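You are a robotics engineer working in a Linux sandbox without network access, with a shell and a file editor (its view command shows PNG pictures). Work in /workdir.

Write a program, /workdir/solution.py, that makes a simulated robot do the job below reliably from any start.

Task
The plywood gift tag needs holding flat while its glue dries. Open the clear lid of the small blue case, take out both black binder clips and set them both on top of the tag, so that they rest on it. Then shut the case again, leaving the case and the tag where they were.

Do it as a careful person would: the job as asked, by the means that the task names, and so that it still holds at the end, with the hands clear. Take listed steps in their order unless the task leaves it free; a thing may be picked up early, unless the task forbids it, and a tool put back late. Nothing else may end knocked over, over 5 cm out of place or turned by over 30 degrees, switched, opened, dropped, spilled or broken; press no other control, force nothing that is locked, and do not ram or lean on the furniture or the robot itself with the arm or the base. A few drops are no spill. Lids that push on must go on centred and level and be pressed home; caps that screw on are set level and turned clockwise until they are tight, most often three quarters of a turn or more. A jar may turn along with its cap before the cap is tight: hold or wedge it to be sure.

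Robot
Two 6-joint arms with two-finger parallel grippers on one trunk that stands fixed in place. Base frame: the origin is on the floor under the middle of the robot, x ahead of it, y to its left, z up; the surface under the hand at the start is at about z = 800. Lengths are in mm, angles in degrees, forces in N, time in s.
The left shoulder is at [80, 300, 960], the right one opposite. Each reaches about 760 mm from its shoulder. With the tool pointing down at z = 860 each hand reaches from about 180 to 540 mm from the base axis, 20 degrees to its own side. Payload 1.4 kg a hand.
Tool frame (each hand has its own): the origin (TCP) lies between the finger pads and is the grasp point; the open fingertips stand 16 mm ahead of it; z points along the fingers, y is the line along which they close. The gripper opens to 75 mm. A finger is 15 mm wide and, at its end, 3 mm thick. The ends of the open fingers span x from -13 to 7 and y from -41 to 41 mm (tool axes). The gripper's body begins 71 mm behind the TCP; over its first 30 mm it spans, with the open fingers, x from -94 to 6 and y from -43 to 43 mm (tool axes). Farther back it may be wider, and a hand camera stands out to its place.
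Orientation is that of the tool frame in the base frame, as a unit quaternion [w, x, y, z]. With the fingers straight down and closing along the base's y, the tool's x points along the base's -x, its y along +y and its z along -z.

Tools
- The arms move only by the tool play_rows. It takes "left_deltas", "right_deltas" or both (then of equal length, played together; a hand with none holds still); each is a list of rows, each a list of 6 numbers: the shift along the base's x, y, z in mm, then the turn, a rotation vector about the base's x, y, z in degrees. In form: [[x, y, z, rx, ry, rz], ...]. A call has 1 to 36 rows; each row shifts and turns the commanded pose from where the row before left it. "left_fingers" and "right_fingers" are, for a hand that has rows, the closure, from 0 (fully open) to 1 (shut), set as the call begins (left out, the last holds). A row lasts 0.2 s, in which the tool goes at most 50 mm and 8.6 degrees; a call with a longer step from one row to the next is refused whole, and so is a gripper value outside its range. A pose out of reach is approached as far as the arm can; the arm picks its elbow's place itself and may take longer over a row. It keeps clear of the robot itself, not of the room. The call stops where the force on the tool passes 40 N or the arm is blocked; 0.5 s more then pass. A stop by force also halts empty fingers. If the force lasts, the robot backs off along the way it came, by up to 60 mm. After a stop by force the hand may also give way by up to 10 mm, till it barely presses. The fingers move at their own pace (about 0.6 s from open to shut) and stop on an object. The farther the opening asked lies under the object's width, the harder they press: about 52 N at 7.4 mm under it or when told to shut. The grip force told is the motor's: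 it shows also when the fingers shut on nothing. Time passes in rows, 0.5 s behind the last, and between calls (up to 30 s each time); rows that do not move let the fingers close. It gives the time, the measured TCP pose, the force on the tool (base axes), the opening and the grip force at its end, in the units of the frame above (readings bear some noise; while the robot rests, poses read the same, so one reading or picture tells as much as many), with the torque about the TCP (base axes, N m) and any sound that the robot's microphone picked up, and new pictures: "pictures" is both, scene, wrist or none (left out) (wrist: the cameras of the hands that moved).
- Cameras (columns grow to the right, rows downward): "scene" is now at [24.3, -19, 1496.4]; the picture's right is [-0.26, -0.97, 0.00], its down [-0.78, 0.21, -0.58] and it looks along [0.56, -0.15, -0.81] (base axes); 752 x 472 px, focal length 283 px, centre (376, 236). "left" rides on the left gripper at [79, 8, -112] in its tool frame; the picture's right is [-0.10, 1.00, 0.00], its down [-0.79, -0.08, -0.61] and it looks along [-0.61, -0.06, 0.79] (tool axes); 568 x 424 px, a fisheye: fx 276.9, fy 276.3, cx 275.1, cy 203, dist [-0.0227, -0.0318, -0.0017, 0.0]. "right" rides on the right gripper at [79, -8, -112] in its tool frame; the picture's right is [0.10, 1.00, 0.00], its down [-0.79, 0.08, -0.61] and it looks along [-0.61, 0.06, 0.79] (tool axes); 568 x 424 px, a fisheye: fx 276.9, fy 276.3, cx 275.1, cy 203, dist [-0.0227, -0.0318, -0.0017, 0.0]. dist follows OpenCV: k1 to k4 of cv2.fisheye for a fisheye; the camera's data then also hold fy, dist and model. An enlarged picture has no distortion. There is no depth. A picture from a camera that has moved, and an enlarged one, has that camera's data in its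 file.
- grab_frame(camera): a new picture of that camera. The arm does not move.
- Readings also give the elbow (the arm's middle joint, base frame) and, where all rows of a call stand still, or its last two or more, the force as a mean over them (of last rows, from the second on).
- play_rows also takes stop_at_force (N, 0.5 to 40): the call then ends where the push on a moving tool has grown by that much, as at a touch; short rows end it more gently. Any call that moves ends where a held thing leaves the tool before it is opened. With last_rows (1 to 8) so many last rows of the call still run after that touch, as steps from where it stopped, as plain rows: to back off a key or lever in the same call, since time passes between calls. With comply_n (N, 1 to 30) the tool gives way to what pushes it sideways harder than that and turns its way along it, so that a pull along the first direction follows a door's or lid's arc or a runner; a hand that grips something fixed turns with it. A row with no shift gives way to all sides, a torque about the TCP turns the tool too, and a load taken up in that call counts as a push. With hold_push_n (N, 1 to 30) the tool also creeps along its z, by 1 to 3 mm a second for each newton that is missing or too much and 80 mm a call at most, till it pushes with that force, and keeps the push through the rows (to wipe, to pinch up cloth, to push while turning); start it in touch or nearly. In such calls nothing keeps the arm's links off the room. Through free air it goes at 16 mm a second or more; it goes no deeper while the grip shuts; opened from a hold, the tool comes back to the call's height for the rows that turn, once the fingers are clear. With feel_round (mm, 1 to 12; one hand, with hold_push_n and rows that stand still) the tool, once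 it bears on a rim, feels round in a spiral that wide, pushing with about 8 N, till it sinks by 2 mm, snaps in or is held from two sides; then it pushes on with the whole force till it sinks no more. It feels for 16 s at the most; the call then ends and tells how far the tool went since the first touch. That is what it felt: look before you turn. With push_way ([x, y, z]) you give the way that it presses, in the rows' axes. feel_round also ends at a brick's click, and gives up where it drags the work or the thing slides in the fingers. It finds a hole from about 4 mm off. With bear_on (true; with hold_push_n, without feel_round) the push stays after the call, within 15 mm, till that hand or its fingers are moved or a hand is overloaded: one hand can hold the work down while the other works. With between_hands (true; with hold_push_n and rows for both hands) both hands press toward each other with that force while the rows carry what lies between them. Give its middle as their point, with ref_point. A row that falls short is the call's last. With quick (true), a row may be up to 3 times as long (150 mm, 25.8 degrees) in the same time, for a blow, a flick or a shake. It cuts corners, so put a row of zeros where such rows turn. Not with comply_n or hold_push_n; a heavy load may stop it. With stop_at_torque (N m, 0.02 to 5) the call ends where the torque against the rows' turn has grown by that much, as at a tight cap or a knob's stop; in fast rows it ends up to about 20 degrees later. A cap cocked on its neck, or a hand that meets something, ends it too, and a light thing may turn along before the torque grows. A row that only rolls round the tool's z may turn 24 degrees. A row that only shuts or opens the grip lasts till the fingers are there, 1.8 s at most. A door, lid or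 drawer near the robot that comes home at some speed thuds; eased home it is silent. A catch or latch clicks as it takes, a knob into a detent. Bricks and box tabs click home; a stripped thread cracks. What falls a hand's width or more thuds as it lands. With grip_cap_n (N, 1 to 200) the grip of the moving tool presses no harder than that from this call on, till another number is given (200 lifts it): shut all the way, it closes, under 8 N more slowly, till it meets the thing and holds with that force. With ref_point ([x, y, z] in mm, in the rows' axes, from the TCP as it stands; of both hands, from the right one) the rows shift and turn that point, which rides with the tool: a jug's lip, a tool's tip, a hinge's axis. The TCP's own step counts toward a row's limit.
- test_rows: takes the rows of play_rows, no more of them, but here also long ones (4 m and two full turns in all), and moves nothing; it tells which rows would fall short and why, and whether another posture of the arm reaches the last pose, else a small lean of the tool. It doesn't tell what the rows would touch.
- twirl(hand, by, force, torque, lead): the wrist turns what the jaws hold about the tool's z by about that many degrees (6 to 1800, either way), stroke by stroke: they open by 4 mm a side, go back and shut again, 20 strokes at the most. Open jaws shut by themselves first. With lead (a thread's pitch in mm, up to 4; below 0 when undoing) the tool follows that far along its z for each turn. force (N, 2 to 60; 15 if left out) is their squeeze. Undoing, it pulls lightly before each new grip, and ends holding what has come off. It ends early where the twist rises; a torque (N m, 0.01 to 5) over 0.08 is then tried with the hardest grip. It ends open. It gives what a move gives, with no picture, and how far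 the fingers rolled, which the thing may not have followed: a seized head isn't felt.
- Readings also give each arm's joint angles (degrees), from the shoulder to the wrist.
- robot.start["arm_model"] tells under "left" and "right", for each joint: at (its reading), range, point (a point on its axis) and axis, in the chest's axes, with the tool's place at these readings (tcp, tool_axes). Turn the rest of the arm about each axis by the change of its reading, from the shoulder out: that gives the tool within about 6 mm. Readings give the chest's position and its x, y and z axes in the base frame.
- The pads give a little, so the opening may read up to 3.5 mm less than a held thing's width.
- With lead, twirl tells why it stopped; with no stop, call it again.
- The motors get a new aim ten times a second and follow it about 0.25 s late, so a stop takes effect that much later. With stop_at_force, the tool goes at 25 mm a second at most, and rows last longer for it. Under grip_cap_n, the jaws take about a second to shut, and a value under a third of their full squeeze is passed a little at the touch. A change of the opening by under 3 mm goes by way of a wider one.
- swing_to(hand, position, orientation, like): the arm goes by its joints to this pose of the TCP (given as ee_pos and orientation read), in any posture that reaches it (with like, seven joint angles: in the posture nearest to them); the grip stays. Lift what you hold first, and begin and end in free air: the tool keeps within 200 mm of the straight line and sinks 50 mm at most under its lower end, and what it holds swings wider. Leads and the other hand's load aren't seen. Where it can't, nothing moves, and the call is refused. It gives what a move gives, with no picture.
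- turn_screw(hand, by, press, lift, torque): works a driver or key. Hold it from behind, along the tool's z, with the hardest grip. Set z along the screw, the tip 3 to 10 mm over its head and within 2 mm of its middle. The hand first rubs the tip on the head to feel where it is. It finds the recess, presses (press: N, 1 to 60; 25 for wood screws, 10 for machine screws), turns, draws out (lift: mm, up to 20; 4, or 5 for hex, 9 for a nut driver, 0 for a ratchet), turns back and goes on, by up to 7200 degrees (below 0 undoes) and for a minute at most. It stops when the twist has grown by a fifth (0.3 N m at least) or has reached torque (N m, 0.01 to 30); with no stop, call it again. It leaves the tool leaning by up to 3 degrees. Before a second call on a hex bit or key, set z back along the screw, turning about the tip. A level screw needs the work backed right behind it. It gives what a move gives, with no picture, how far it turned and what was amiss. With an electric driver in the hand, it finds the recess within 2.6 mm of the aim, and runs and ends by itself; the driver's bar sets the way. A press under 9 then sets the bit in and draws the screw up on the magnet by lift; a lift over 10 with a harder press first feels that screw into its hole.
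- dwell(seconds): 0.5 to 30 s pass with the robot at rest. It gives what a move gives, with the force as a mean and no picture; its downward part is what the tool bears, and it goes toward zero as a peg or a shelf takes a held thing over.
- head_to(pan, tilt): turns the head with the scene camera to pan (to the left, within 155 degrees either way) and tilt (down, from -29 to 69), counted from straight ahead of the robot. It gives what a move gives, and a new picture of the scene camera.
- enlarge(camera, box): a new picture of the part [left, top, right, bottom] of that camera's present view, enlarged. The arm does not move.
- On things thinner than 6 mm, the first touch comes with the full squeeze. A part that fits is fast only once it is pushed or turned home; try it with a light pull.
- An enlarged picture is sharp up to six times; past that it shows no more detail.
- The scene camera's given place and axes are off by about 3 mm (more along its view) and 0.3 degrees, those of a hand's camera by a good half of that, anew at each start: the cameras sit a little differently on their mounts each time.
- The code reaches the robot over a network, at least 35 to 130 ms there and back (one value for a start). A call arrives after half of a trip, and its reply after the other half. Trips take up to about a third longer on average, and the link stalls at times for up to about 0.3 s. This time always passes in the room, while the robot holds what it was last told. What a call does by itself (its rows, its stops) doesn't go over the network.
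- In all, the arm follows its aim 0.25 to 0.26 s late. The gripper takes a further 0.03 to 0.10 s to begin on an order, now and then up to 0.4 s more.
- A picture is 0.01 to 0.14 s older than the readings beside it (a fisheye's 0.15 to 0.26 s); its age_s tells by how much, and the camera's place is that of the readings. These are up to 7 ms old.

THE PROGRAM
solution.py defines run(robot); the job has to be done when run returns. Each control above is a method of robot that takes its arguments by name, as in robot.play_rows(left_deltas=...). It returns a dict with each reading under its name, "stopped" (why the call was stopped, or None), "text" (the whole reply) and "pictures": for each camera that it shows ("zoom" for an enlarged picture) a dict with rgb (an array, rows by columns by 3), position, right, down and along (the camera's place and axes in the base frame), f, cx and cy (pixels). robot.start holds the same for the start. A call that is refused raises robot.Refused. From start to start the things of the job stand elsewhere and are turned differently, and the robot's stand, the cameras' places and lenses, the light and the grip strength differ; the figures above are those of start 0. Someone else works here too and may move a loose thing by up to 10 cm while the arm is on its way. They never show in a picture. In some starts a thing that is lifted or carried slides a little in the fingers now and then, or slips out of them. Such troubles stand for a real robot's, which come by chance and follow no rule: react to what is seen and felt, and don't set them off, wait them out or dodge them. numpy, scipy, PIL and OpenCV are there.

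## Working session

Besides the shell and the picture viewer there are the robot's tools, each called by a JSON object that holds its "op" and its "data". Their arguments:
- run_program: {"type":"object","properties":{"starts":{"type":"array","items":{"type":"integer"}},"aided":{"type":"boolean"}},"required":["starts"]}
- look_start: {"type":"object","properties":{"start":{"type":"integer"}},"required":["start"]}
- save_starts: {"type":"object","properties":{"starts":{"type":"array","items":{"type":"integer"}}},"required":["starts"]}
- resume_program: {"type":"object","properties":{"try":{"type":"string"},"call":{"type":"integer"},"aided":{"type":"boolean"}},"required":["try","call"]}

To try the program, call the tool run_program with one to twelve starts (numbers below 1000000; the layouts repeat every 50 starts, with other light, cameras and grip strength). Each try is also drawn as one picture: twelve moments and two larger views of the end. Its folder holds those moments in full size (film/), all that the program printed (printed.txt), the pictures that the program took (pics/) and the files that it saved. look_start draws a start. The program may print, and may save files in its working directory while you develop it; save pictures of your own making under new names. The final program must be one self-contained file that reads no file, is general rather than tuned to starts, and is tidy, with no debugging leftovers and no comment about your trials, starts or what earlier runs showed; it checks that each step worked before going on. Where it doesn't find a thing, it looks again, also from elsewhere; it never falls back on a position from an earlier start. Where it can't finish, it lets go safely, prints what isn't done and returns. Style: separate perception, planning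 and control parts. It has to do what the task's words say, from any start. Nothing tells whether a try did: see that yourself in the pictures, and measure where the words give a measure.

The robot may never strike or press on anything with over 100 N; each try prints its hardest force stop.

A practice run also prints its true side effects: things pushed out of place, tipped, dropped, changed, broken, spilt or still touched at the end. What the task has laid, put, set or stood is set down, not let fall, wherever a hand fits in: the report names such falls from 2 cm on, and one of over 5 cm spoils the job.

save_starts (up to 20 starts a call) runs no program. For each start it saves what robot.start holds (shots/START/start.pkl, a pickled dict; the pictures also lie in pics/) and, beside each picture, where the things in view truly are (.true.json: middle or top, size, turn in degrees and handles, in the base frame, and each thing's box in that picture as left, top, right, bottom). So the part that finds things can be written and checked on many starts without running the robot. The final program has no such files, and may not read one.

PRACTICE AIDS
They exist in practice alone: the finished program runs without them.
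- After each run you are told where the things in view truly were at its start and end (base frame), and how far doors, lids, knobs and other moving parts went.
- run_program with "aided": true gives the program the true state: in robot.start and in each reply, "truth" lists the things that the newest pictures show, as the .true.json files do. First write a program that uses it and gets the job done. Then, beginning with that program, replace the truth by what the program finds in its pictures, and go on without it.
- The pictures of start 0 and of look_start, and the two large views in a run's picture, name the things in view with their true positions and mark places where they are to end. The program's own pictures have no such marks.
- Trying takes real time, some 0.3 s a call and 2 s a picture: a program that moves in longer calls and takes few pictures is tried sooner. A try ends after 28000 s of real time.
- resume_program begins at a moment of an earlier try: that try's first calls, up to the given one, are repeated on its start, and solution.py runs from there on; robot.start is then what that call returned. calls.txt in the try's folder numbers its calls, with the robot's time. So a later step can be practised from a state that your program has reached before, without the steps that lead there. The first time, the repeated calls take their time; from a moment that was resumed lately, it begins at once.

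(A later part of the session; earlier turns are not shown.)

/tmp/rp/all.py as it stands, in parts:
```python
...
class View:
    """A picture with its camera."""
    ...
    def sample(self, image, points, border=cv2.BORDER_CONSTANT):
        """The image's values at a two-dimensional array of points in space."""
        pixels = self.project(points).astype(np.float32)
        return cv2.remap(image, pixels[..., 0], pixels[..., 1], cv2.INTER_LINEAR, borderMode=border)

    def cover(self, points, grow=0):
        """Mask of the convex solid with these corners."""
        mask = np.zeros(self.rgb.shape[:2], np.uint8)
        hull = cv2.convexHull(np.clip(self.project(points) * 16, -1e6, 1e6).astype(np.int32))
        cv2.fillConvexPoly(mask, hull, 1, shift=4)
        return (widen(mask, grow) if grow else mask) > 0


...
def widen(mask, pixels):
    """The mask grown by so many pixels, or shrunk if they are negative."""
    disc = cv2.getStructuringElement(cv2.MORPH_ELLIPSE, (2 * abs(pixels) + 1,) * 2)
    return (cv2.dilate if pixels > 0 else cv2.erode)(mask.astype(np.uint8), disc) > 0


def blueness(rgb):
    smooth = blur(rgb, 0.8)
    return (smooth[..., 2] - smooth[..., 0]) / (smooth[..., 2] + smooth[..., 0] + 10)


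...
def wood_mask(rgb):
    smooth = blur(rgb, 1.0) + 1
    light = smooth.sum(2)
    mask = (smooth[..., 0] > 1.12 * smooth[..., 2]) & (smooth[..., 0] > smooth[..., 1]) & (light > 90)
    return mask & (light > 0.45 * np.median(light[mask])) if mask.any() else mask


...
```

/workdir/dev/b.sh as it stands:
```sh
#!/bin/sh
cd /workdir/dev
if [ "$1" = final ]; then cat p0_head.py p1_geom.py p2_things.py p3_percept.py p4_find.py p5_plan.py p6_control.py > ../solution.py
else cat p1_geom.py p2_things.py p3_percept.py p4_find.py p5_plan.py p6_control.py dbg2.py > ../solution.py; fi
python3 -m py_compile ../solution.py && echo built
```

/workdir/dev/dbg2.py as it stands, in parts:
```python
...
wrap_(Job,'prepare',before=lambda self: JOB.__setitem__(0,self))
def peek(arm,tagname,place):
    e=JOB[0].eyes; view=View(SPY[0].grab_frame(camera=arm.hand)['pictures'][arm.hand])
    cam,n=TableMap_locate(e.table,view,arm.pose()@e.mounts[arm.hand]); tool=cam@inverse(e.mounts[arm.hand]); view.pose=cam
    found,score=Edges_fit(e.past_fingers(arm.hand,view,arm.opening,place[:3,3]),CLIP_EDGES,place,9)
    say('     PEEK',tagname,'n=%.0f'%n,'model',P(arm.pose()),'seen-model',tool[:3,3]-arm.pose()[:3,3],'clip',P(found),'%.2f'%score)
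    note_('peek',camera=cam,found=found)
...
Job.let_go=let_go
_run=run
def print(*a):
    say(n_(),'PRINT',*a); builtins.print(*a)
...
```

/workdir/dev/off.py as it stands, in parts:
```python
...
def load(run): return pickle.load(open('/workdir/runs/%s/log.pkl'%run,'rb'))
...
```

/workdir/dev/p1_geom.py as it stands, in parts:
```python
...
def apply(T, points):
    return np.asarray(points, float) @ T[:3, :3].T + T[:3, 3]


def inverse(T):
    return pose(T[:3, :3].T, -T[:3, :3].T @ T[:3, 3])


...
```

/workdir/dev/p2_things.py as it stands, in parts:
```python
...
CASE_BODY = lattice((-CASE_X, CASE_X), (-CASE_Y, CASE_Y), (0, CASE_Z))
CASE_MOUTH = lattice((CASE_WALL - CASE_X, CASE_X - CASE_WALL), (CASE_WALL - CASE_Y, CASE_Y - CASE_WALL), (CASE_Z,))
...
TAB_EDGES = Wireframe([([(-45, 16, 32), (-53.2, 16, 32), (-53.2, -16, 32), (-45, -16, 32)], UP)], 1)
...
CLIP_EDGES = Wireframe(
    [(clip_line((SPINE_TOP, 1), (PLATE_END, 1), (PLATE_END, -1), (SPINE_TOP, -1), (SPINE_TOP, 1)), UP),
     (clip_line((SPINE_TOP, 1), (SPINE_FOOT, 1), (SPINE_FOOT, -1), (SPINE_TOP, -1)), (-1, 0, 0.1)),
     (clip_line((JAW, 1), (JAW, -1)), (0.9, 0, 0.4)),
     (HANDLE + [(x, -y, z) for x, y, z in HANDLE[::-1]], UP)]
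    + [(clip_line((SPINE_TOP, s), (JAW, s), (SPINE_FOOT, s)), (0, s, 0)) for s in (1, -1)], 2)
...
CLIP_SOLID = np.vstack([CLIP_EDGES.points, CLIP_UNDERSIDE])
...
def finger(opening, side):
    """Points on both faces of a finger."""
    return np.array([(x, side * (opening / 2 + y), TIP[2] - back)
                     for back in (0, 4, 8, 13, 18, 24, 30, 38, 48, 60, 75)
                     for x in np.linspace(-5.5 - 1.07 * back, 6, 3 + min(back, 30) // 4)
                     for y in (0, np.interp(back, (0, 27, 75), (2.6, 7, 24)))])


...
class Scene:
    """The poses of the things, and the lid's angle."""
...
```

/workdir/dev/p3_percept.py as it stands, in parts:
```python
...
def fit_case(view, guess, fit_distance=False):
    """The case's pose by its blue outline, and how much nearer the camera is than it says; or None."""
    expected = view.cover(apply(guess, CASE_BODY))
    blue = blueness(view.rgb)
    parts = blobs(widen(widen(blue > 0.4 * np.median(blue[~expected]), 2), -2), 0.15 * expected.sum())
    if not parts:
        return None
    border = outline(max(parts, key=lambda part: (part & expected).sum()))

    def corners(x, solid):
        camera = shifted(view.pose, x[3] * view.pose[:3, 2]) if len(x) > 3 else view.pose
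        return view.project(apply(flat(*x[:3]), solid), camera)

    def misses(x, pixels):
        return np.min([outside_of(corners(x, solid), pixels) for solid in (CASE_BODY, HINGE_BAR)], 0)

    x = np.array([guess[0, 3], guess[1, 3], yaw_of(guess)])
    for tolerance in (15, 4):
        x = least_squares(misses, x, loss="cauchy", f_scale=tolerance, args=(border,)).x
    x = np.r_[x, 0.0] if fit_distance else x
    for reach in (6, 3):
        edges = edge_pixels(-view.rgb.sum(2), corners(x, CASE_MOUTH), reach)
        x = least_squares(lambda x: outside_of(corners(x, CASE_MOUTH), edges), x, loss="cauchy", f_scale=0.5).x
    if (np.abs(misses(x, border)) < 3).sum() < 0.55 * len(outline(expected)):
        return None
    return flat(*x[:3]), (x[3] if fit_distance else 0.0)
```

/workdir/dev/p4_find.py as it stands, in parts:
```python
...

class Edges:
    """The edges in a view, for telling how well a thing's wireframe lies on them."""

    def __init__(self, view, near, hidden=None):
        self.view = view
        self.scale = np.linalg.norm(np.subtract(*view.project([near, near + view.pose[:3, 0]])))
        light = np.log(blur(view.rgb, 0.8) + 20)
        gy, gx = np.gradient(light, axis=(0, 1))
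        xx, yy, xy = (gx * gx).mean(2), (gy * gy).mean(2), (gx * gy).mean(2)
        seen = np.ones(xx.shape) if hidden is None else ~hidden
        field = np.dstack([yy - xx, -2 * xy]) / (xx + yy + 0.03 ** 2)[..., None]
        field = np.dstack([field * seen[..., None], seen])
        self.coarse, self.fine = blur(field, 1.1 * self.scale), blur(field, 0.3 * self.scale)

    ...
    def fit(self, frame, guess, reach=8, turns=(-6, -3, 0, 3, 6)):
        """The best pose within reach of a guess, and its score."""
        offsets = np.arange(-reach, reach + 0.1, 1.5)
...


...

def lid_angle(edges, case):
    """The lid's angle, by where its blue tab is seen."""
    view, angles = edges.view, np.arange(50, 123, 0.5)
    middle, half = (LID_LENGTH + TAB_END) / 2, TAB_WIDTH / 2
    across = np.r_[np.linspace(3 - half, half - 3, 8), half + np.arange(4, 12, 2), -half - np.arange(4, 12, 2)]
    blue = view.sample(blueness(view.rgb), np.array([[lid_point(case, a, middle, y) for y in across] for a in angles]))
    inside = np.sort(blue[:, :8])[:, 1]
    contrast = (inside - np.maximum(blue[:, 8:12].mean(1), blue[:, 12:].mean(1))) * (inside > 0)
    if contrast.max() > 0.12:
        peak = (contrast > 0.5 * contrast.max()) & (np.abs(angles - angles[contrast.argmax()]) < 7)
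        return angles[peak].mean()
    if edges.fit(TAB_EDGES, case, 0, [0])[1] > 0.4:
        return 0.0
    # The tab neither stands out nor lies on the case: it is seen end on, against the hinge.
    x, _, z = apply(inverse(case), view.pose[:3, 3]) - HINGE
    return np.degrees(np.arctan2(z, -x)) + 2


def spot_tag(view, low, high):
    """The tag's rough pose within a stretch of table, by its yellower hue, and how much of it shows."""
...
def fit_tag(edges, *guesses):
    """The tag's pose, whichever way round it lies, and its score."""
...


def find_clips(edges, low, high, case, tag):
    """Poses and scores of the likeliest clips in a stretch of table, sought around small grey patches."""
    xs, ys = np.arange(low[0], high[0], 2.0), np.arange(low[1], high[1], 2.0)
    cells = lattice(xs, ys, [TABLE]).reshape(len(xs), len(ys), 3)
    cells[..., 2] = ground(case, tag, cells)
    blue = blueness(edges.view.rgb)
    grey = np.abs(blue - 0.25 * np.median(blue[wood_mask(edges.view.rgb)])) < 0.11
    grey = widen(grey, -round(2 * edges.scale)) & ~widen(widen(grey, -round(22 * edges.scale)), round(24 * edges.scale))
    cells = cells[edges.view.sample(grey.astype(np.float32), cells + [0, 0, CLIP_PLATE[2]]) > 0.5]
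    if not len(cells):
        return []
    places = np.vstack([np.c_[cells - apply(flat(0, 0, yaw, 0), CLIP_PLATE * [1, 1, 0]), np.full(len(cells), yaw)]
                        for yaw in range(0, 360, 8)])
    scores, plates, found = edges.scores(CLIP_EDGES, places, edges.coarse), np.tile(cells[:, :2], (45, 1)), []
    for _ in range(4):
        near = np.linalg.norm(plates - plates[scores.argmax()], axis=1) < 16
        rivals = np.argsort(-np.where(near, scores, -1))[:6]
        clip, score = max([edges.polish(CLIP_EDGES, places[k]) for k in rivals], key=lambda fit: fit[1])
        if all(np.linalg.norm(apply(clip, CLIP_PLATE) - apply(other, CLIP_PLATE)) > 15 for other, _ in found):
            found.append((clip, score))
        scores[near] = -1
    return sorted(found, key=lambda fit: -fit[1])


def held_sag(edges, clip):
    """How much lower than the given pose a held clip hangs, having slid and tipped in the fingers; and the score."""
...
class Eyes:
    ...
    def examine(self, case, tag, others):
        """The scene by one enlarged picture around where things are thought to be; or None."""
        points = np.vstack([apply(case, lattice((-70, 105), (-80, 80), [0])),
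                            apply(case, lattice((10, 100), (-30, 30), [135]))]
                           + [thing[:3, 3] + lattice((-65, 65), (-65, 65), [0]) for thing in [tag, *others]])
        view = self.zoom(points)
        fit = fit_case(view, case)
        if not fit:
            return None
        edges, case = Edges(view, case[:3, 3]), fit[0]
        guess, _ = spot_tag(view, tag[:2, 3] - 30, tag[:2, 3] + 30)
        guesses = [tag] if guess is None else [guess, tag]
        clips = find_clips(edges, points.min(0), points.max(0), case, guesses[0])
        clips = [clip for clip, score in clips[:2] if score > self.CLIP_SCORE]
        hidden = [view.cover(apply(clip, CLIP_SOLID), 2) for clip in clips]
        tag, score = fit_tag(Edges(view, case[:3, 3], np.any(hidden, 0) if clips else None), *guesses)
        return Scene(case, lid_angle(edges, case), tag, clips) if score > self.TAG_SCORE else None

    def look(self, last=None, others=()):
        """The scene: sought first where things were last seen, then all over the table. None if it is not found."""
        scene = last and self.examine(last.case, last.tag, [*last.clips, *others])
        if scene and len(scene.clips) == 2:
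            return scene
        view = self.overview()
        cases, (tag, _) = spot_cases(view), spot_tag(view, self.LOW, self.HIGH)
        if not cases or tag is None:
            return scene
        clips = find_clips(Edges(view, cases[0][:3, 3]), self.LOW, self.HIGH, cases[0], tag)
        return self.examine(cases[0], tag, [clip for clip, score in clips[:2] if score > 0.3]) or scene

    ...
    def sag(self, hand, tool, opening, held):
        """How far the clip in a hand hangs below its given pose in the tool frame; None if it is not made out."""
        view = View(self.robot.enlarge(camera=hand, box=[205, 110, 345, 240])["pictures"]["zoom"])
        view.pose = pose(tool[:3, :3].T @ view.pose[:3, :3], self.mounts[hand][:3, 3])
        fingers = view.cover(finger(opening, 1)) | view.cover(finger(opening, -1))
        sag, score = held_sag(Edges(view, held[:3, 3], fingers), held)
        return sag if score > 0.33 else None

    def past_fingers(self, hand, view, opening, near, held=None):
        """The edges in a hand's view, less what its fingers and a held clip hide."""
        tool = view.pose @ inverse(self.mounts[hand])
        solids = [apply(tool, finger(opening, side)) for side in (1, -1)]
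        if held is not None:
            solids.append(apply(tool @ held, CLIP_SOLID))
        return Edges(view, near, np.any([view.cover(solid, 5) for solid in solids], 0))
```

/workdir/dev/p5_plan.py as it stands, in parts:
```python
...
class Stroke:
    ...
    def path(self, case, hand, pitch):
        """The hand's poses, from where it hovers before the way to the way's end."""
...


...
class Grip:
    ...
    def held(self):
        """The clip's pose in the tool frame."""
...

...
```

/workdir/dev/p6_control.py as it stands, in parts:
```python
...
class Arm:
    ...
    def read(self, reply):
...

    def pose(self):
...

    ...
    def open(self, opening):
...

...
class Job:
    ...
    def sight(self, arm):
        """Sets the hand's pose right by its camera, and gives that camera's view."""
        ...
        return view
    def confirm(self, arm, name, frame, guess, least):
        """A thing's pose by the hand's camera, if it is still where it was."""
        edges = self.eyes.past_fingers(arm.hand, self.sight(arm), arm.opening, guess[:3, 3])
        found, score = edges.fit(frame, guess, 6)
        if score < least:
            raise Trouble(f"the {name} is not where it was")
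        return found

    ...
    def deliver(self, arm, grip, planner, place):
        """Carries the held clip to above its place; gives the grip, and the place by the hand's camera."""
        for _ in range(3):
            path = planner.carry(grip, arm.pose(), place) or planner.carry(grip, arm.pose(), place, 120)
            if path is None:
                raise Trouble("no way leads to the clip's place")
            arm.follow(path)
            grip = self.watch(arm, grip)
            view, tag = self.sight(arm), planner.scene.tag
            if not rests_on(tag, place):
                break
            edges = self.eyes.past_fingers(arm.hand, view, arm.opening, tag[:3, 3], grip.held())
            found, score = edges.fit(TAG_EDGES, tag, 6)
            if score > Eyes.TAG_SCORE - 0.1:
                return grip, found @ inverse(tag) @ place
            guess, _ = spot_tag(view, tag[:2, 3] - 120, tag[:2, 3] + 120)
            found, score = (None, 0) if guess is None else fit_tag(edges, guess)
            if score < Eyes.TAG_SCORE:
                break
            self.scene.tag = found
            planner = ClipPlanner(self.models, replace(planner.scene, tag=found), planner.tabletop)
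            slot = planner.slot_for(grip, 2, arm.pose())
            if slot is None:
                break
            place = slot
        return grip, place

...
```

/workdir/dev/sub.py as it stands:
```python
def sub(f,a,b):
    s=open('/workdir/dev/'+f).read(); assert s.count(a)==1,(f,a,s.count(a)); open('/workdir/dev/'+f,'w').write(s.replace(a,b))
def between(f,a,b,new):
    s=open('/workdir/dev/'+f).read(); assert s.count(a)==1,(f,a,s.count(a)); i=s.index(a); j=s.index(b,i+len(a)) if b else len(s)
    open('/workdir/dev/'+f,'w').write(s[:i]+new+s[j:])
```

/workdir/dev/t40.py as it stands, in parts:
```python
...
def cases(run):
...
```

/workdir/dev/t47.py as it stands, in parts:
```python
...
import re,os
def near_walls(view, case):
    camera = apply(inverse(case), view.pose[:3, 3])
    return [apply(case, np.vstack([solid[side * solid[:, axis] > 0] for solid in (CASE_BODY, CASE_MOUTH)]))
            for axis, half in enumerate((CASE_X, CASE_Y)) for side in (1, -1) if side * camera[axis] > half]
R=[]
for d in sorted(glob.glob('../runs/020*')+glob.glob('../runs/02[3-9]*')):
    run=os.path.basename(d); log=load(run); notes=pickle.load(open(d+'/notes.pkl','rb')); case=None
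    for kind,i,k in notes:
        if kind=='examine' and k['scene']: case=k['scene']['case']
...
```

```bash
cd /workdir/dev; cat > e.py <<'E'
exec(open('sub.py').read())
sub('p4_find.py','''class Edges:
    """The edges in a view, for telling how well a thing's wireframe lies on them."""

    def __init__(self, view, near, hidden=None):
''','''class Edges:
    """The edges in a view, less what some solids hide, for telling how well a thing's wireframe lies on them."""

    def __init__(self, view, near, solids=(), margin=3):
''')
sub('p4_find.py','        seen = np.ones(xx.shape) if hidden is None else ~hidden\n','        seen = ~np.any([np.zeros(xx.shape, bool), *(view.cover(solid, margin) for solid in solids)], 0)\n')
sub('p4_find.py','''def lid_angle(edges, case):''','''def near_walls(view, case):
    """The walls of the case that hide some of its inside."""
    camera = apply(inverse(case), view.pose[:3, 3])
    return [apply(case, np.vstack([solid[side * solid[:, axis] > 0] for solid in (CASE_BODY, CASE_MOUTH)]))
            for axis, half in enumerate((CASE_X, CASE_Y)) for side in (1, -1) if side * camera[axis] > half]


def lid_angle(edges, case):''')
between('p4_find.py','def find_clips(edges, low, high, case, tag):','    xs, ys = ','''def find_clips(view, low, high, case, tag):
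    """Poses and scores of the likeliest clips in a stretch of table, sought around small grey patches."""
    edges = Edges(view, case[:3, 3], near_walls(view, case), 2)
''')
between('p4_find.py','    blue = blueness(edges.view.rgb)','    grey = widen(grey','''    blue = blueness(view.rgb)
    grey = np.abs(blue - 0.25 * np.median(blue[wood_mask(view.rgb)])) < 0.11
''')
sub('p4_find.py','cells[edges.view.sample(grey','cells[view.sample(grey')
between('p4_find.py','        edges, case = Edges(view, case[:3, 3]), fit[0]','    def look(self','''        case = fit[0]
        guess, _ = spot_tag(view, tag[:2, 3] - 30, tag[:2, 3] + 30)
        guesses = [tag] if guess is None else [guess, tag]
        clips = find_clips(view, points.min(0), points.max(0), case, guesses[0])
        clips = [clip for clip, score in clips[:2] if score > self.CLIP_SCORE]
        edges = Edges(view, case[:3, 3], [apply(clip, CLIP_SOLID) for clip in clips], 2)
        tag, score = fit_tag(edges, *guesses)
        return Scene(case, lid_angle(view, case), tag, clips) if score > self.TAG_SCORE else None

''')
sub('p4_find.py','def lid_angle(edges, case):','def lid_angle(view, case):')
sub('p4_find.py','    view, angles = edges.view, np.arange(50, 123, 0.5)\n','    angles = np.arange(50, 123, 0.5)\n')
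sub('p4_find.py','if edges.fit(TAB_EDGES, case, 0, [0])[1] > 0.4:','if Edges(view, case[:3, 3]).fit(TAB_EDGES, case, 0, [0])[1] > 0.4:')
sub('p4_find.py','find_clips(Edges(view, cases[0][:3, 3]), self.LOW','find_clips(view, self.LOW')
between('p4_find.py','        fingers = view.cover(finger','        return sag if','''        sag, score = held_sag(Edges(view, held[:3, 3], [finger(opening, side) for side in (1, -1)], 0), held)
''')
between('p4_find.py','    def past_fingers(',None,'''    def hand_solids(self, hand, view, opening, held=None):
        """The fingers in a hand's view, and the clip that they hold."""
        solids = [finger(opening, side) for side in (1, -1)] + ([] if held is None else [apply(held, CLIP_SOLID)])
        return [apply(view.pose @ inverse(self.mounts[hand]), solid) for solid in solids]


''')
sub('p6_control.py','''        edges = self.eyes.past_fingers(arm.hand, self.sight(arm), arm.opening, guess[:3, 3])
        found, score = edges.fit(frame, guess, 6)
''','''        view = self.sight(arm)
        solids = self.eyes.hand_solids(arm.hand, view, arm.opening)
        if frame is CLIP_EDGES:
            solids += near_walls(view, self.scene.case)
        found, score = Edges(view, guess[:3, 3], solids).fit(frame, guess, 6)
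''')
sub('p6_control.py','self.eyes.past_fingers(arm.hand, view, arm.opening, tag[:3, 3], grip.held())','Edges(view, tag[:3, 3], self.eyes.hand_solids(arm.hand, view, arm.opening, grip.held()), 5)')
between('dbg2.py','def peek(','_run=run','')
E
python3 e.py; ./b.sh; cat > t48.py <<'E'
# replay scene clip detection on recorded pictures against truth
exec(open('off.py').read())
import os
from multiprocessing import Pool
def one(d):
    run=os.path.basename(d); log=load(run); notes=pickle.load(open(d+'/notes.pkl','rb')); out=[]
    for kind,i,k in notes:
        if kind=='examine' and k['scene'] and log[i][0]=='enlarge':
            sc=k['scene']; v=View(log[i][2]['pictures']['zoom'],k['advance']); tr=log[i][2]['truth']
            c=[t for t in tr if t['name']=='clip case']; cl=[t for t in tr if t['name']=='binder clip']
            if not c or len(cl)<2: continue
            off=sc['case'][:2,3]-c[0]['centre'][:2]; P=np.array([t['centre'][:2] for t in cl])+off
            f=find_clips(v,np.array([300,-330]),np.array([680,260]),sc['case'],sc['tag'])
            true=[max([s for T,s in f if np.linalg.norm(T[:2,3]-p)<6]+[0]) for p in P]
            false=max([s for T,s in f if np.linalg.norm(T[:2,3]-P,axis=1).min()>=6]+[0])
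            out.append((min(true),false,run,i))
    return out
if __name__=='__main__':
    with Pool(2) as p: R=sum(p.map(one,sorted(sum([glob.glob('../runs/%s_*'%a) for a in sys.argv[1:]],[]))),[])
    print(len(R)); print('weakest',[('%.2f'%r[0],)+r[2:] for r in sorted(R)[:8]]); print('false',[('%.2f'%r[1],)+r[2:] for r in sorted(R,key=lambda r:-r[1])[:6]])
E
time python3 t48.py 023 024
```

```text
built
123
weakest [('0.61', '023_start16', 23), ('0.61', '023_start16', 12), ('0.63', '023_start18', 12), ('0.64', '023_start20', 12), ('0.64', '023_start16', 60), ('0.64', '024_start24', 79), ('0.64', '023_start16', 38), ('0.64', '024_start27', 12)]
false [('0.46', '024_start25', 69), ('0.46', '024_start25', 26), ('0.46', '023_start16', 23), ('0.45', '023_start16', 60), ('0.45', '024_start27', 66), ('0.44', '024_start25', 12)]
real	2m17.028s
user	3m59.493s
sys	0m21.936s
```

```bash
cd /workdir/dev; ls; wc -l p*.py; cat b.sh; cat dbg2.py
```

```text
b.sh
dbg.py
dbg2.py
e.py
e0.py
e1.py
e2.py
e3.py
e4.py
e5.py
e6.py
e7.py
h0.py
held.pkl
kin.py
lidtest.py
off.py
p1_geom.py
p2_things.py
p3_percept.py
p4_find.py
p5_plan.py
p6_control.py
plot.py
replay.py
sm.py
sub.py
t1.py
t10.py
t11.py
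t12.py
t13.py
t14.py
t15.py
t16.py
t17.py
t18.py
t19.py
t2.py
t20.py
t21.py
t22.py
t23.py
t24.py
t25.py
t26.py
t27.py
t28.py
t3.py
t30.py
t31.py
t32.py
t33.py
t34.py
t35.py
t36.py
t37.py
t38.py
t39.py
t4.py
t40.py
t41.py
t42.py
t43.py
t44.py
t45.py
t46.py
t47.py
t48.py
t5.py
t6.py
t7.py
t8.py
t9.py
vis0.py
vis1.py
x1.py
  166 p1_geom.py
  122 p2_things.py
  288 p3_percept.py
  254 p4_find.py
  314 p5_plan.py
  323 p6_control.py
   11 plot.py
 1478 total
#!/bin/sh
cd /workdir/dev
if [ "$1" = final ]; then cat p0_head.py p1_geom.py p2_things.py p3_percept.py p4_find.py p5_plan.py p6_control.py > ../solution.py
else cat p1_geom.py p2_things.py p3_percept.py p4_find.py p5_plan.py p6_control.py dbg2.py > ../solution.py; fi
python3 -m py_compile ../solution.py && echo built

# ---- development wrapper
import pickle, time as _time, traceback, builtins
np.set_printoptions(precision=1,suppress=True,linewidth=200)
def say(*a):
    with open('say.txt','a') as f: builtins.print(*[np.round(x,2 if isinstance(x,float) else 1) if isinstance(x,(np.ndarray,float,np.floating)) else x for x in a],file=f)
class Spy:
    def __init__(s,robot):
        s.r=robot; s.start=robot.start; s.Refused=robot.Refused; s.log=[('start',{},robot.start)]; s.notes=[]; s.t=0
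    def __getattr__(s,n):
        def f(**k):
            r=getattr(s.r,n)(**k); s.log.append((n,k,r)); s.t=r.get('time',s.t)
            if r.get('stopped'): say('  #%d STOP'%(len(s.log)-1),r['stopped'])
            for l in r['text'].split('\n'):
                if 'sound' in l or 'heard' in l: say('  #%d'%(len(s.log)-1),l)
            return r
        return f
    def dump(s):
        pickle.dump(s.log,open('log.pkl','wb')); pickle.dump(s.notes,open('notes.pkl','wb'))
SPY=[None]; PEEK=False; TableMap_locate=TableMap.locate; Edges_fit=Edges.fit
def n_(): return '#%d t%.0f'%(len(SPY[0].log)-1,SPY[0].t)
def P(T): return None if T is None else np.r_[T[:3,3],yaw_of(T)].round(1)
def S_(s): return None if s is None else 'case %s lid %.1f tag %s clips %s'%(P(s.case),s.lid,P(s.tag),[str(P(c)) for c in s.clips])
def wrap_(cls,name,before=None,after=None):
    old=getattr(cls,name) if cls else globals()[name]
    def new(*a,**k):
        if before: before(*a,**k)
        t=_time.process_time(); r=old(*a,**k)
        if after: after(r,_time.process_time()-t,*a,**k)
        return r
    if cls: setattr(cls,name,new)
    else: globals()[name]=new
def truth_():
    for n,k,r in SPY[0].log[::-1]:
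        if r.get('truth') is not None: return r['truth']
def note_(kind,**k): SPY[0].notes.append((kind,len(SPY[0].log)-1,k))
def _ex(r,t,self,*a):
    say(n_(),'examine %.1fs'%t,S_(r)); note_('examine',scene=r and vars(replace(r)),advance=self.advance)
wrap_(Eyes,'examine',after=_ex)
wrap_(None,'find_clips',after=lambda r,t,*a: say('     find_clips',[(str(P(c)),round(float(s),2)) for c,s in r]))
wrap_(None,'fit_tag',after=lambda r,t,*a: say('     fit_tag',P(r[0]),float(r[1])))
wrap_(Eyes,'survey',after=lambda r,t,self,a: say(n_(),'survey',a,'advance',self.advance))
wrap_(None,'camera_mount',after=lambda r,t,view,tool,o: say('     mount',None if r is None else r[:3,3]))
def _loc(r,t,self,view,guess):
    say('     locate n=%.0f shift'%r[1],r[0][:3,3]-guess[:3,3],np.degrees(turn_between(guess,r[0]))); note_('locate',camera=r[0],n=r[1])
wrap_(TableMap,'locate',after=_loc)
def _fit(r,t,self,frame,guess,reach=8,turns=None):
    if reach==6:
        kind='case' if frame is CASE_EDGES else 'clip' if frame is CLIP_EDGES else 'tag'
        say('     hand fit',kind,P(guess),'->',P(r[0]),float(r[1])); note_('fit',what=kind,guess=guess,found=r[0],score=r[1],camera=self.view.pose)
wrap_(Edges,'fit',after=_fit)
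wrap_(ClipPlanner,'plan',after=lambda r,t,self,clip: say(n_(),'plan %.1fs'%t,r[0],'room %.1f'%self.room(r[0],clip),'to',P(r[1]),'slack %.1f'%slack(self.scene.tag,apply(r[1],FOOTING)),'bare',len(self.tabletop.bare),'spare',self.spare))
wrap_(None,'plan_stroke',after=lambda r,t,m,c,s: say(n_(),'stroke',r,'0 -> %.0f'%(s.lid),'pinch' if s.pinch else ''))
def _fo(r,t,self,path,**k):
    rep=SPY[0].log[-1][2]
    say('  ',n_(),'follow',self.hand,len(path),'to',P(path[-1]),'miss',self.miss(path[-1]),'rot',np.degrees(turn_between(self.pose(),path[-1])),'F',np.array(rep[self.hand+'_force']),'w',self.opening)
    note_('follow',hand=self.hand,goal=path[-1],pose=self.pose())
wrap_(Arm,'follow',after=_fo)
wrap_(Arm,'settle',after=lambda r,t,self,goal,*a: say('  ',n_(),'settled miss',self.miss(goal)))
wrap_(Arm,'check_hold',before=lambda self,w: say('  ',n_(),'hold',self.opening))
wrap_(None,'held_sag',after=lambda r,t,*a: say('     sag %.1f score %.2f'%r,'%.1fs'%t))
wrap_(Arm,'play',after=lambda r,t,self,c,*a,**k: note_('play',hand=self.hand,command=self.command,joints=self.joints,way=self.way,droop=self.droop,n=len(c),commands=np.array(c)))
wrap_(Job,'withdraw',before=lambda self: say(n_(),'WITHDRAW'))
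JOB=[None]
wrap_(Job,'prepare',before=lambda self: JOB.__setitem__(0,self))
_run=run
def print(*a):
    say(n_(),'PRINT',*a); builtins.print(*a)
def run(robot):
    SPY[0]=Spy(robot)
    try: _run(SPY[0])
    except Exception:
        say(traceback.format_exc()); print('EXC',traceback.format_exc()[-600:])
    say(n_(),'END'); SPY[0].dump()
```

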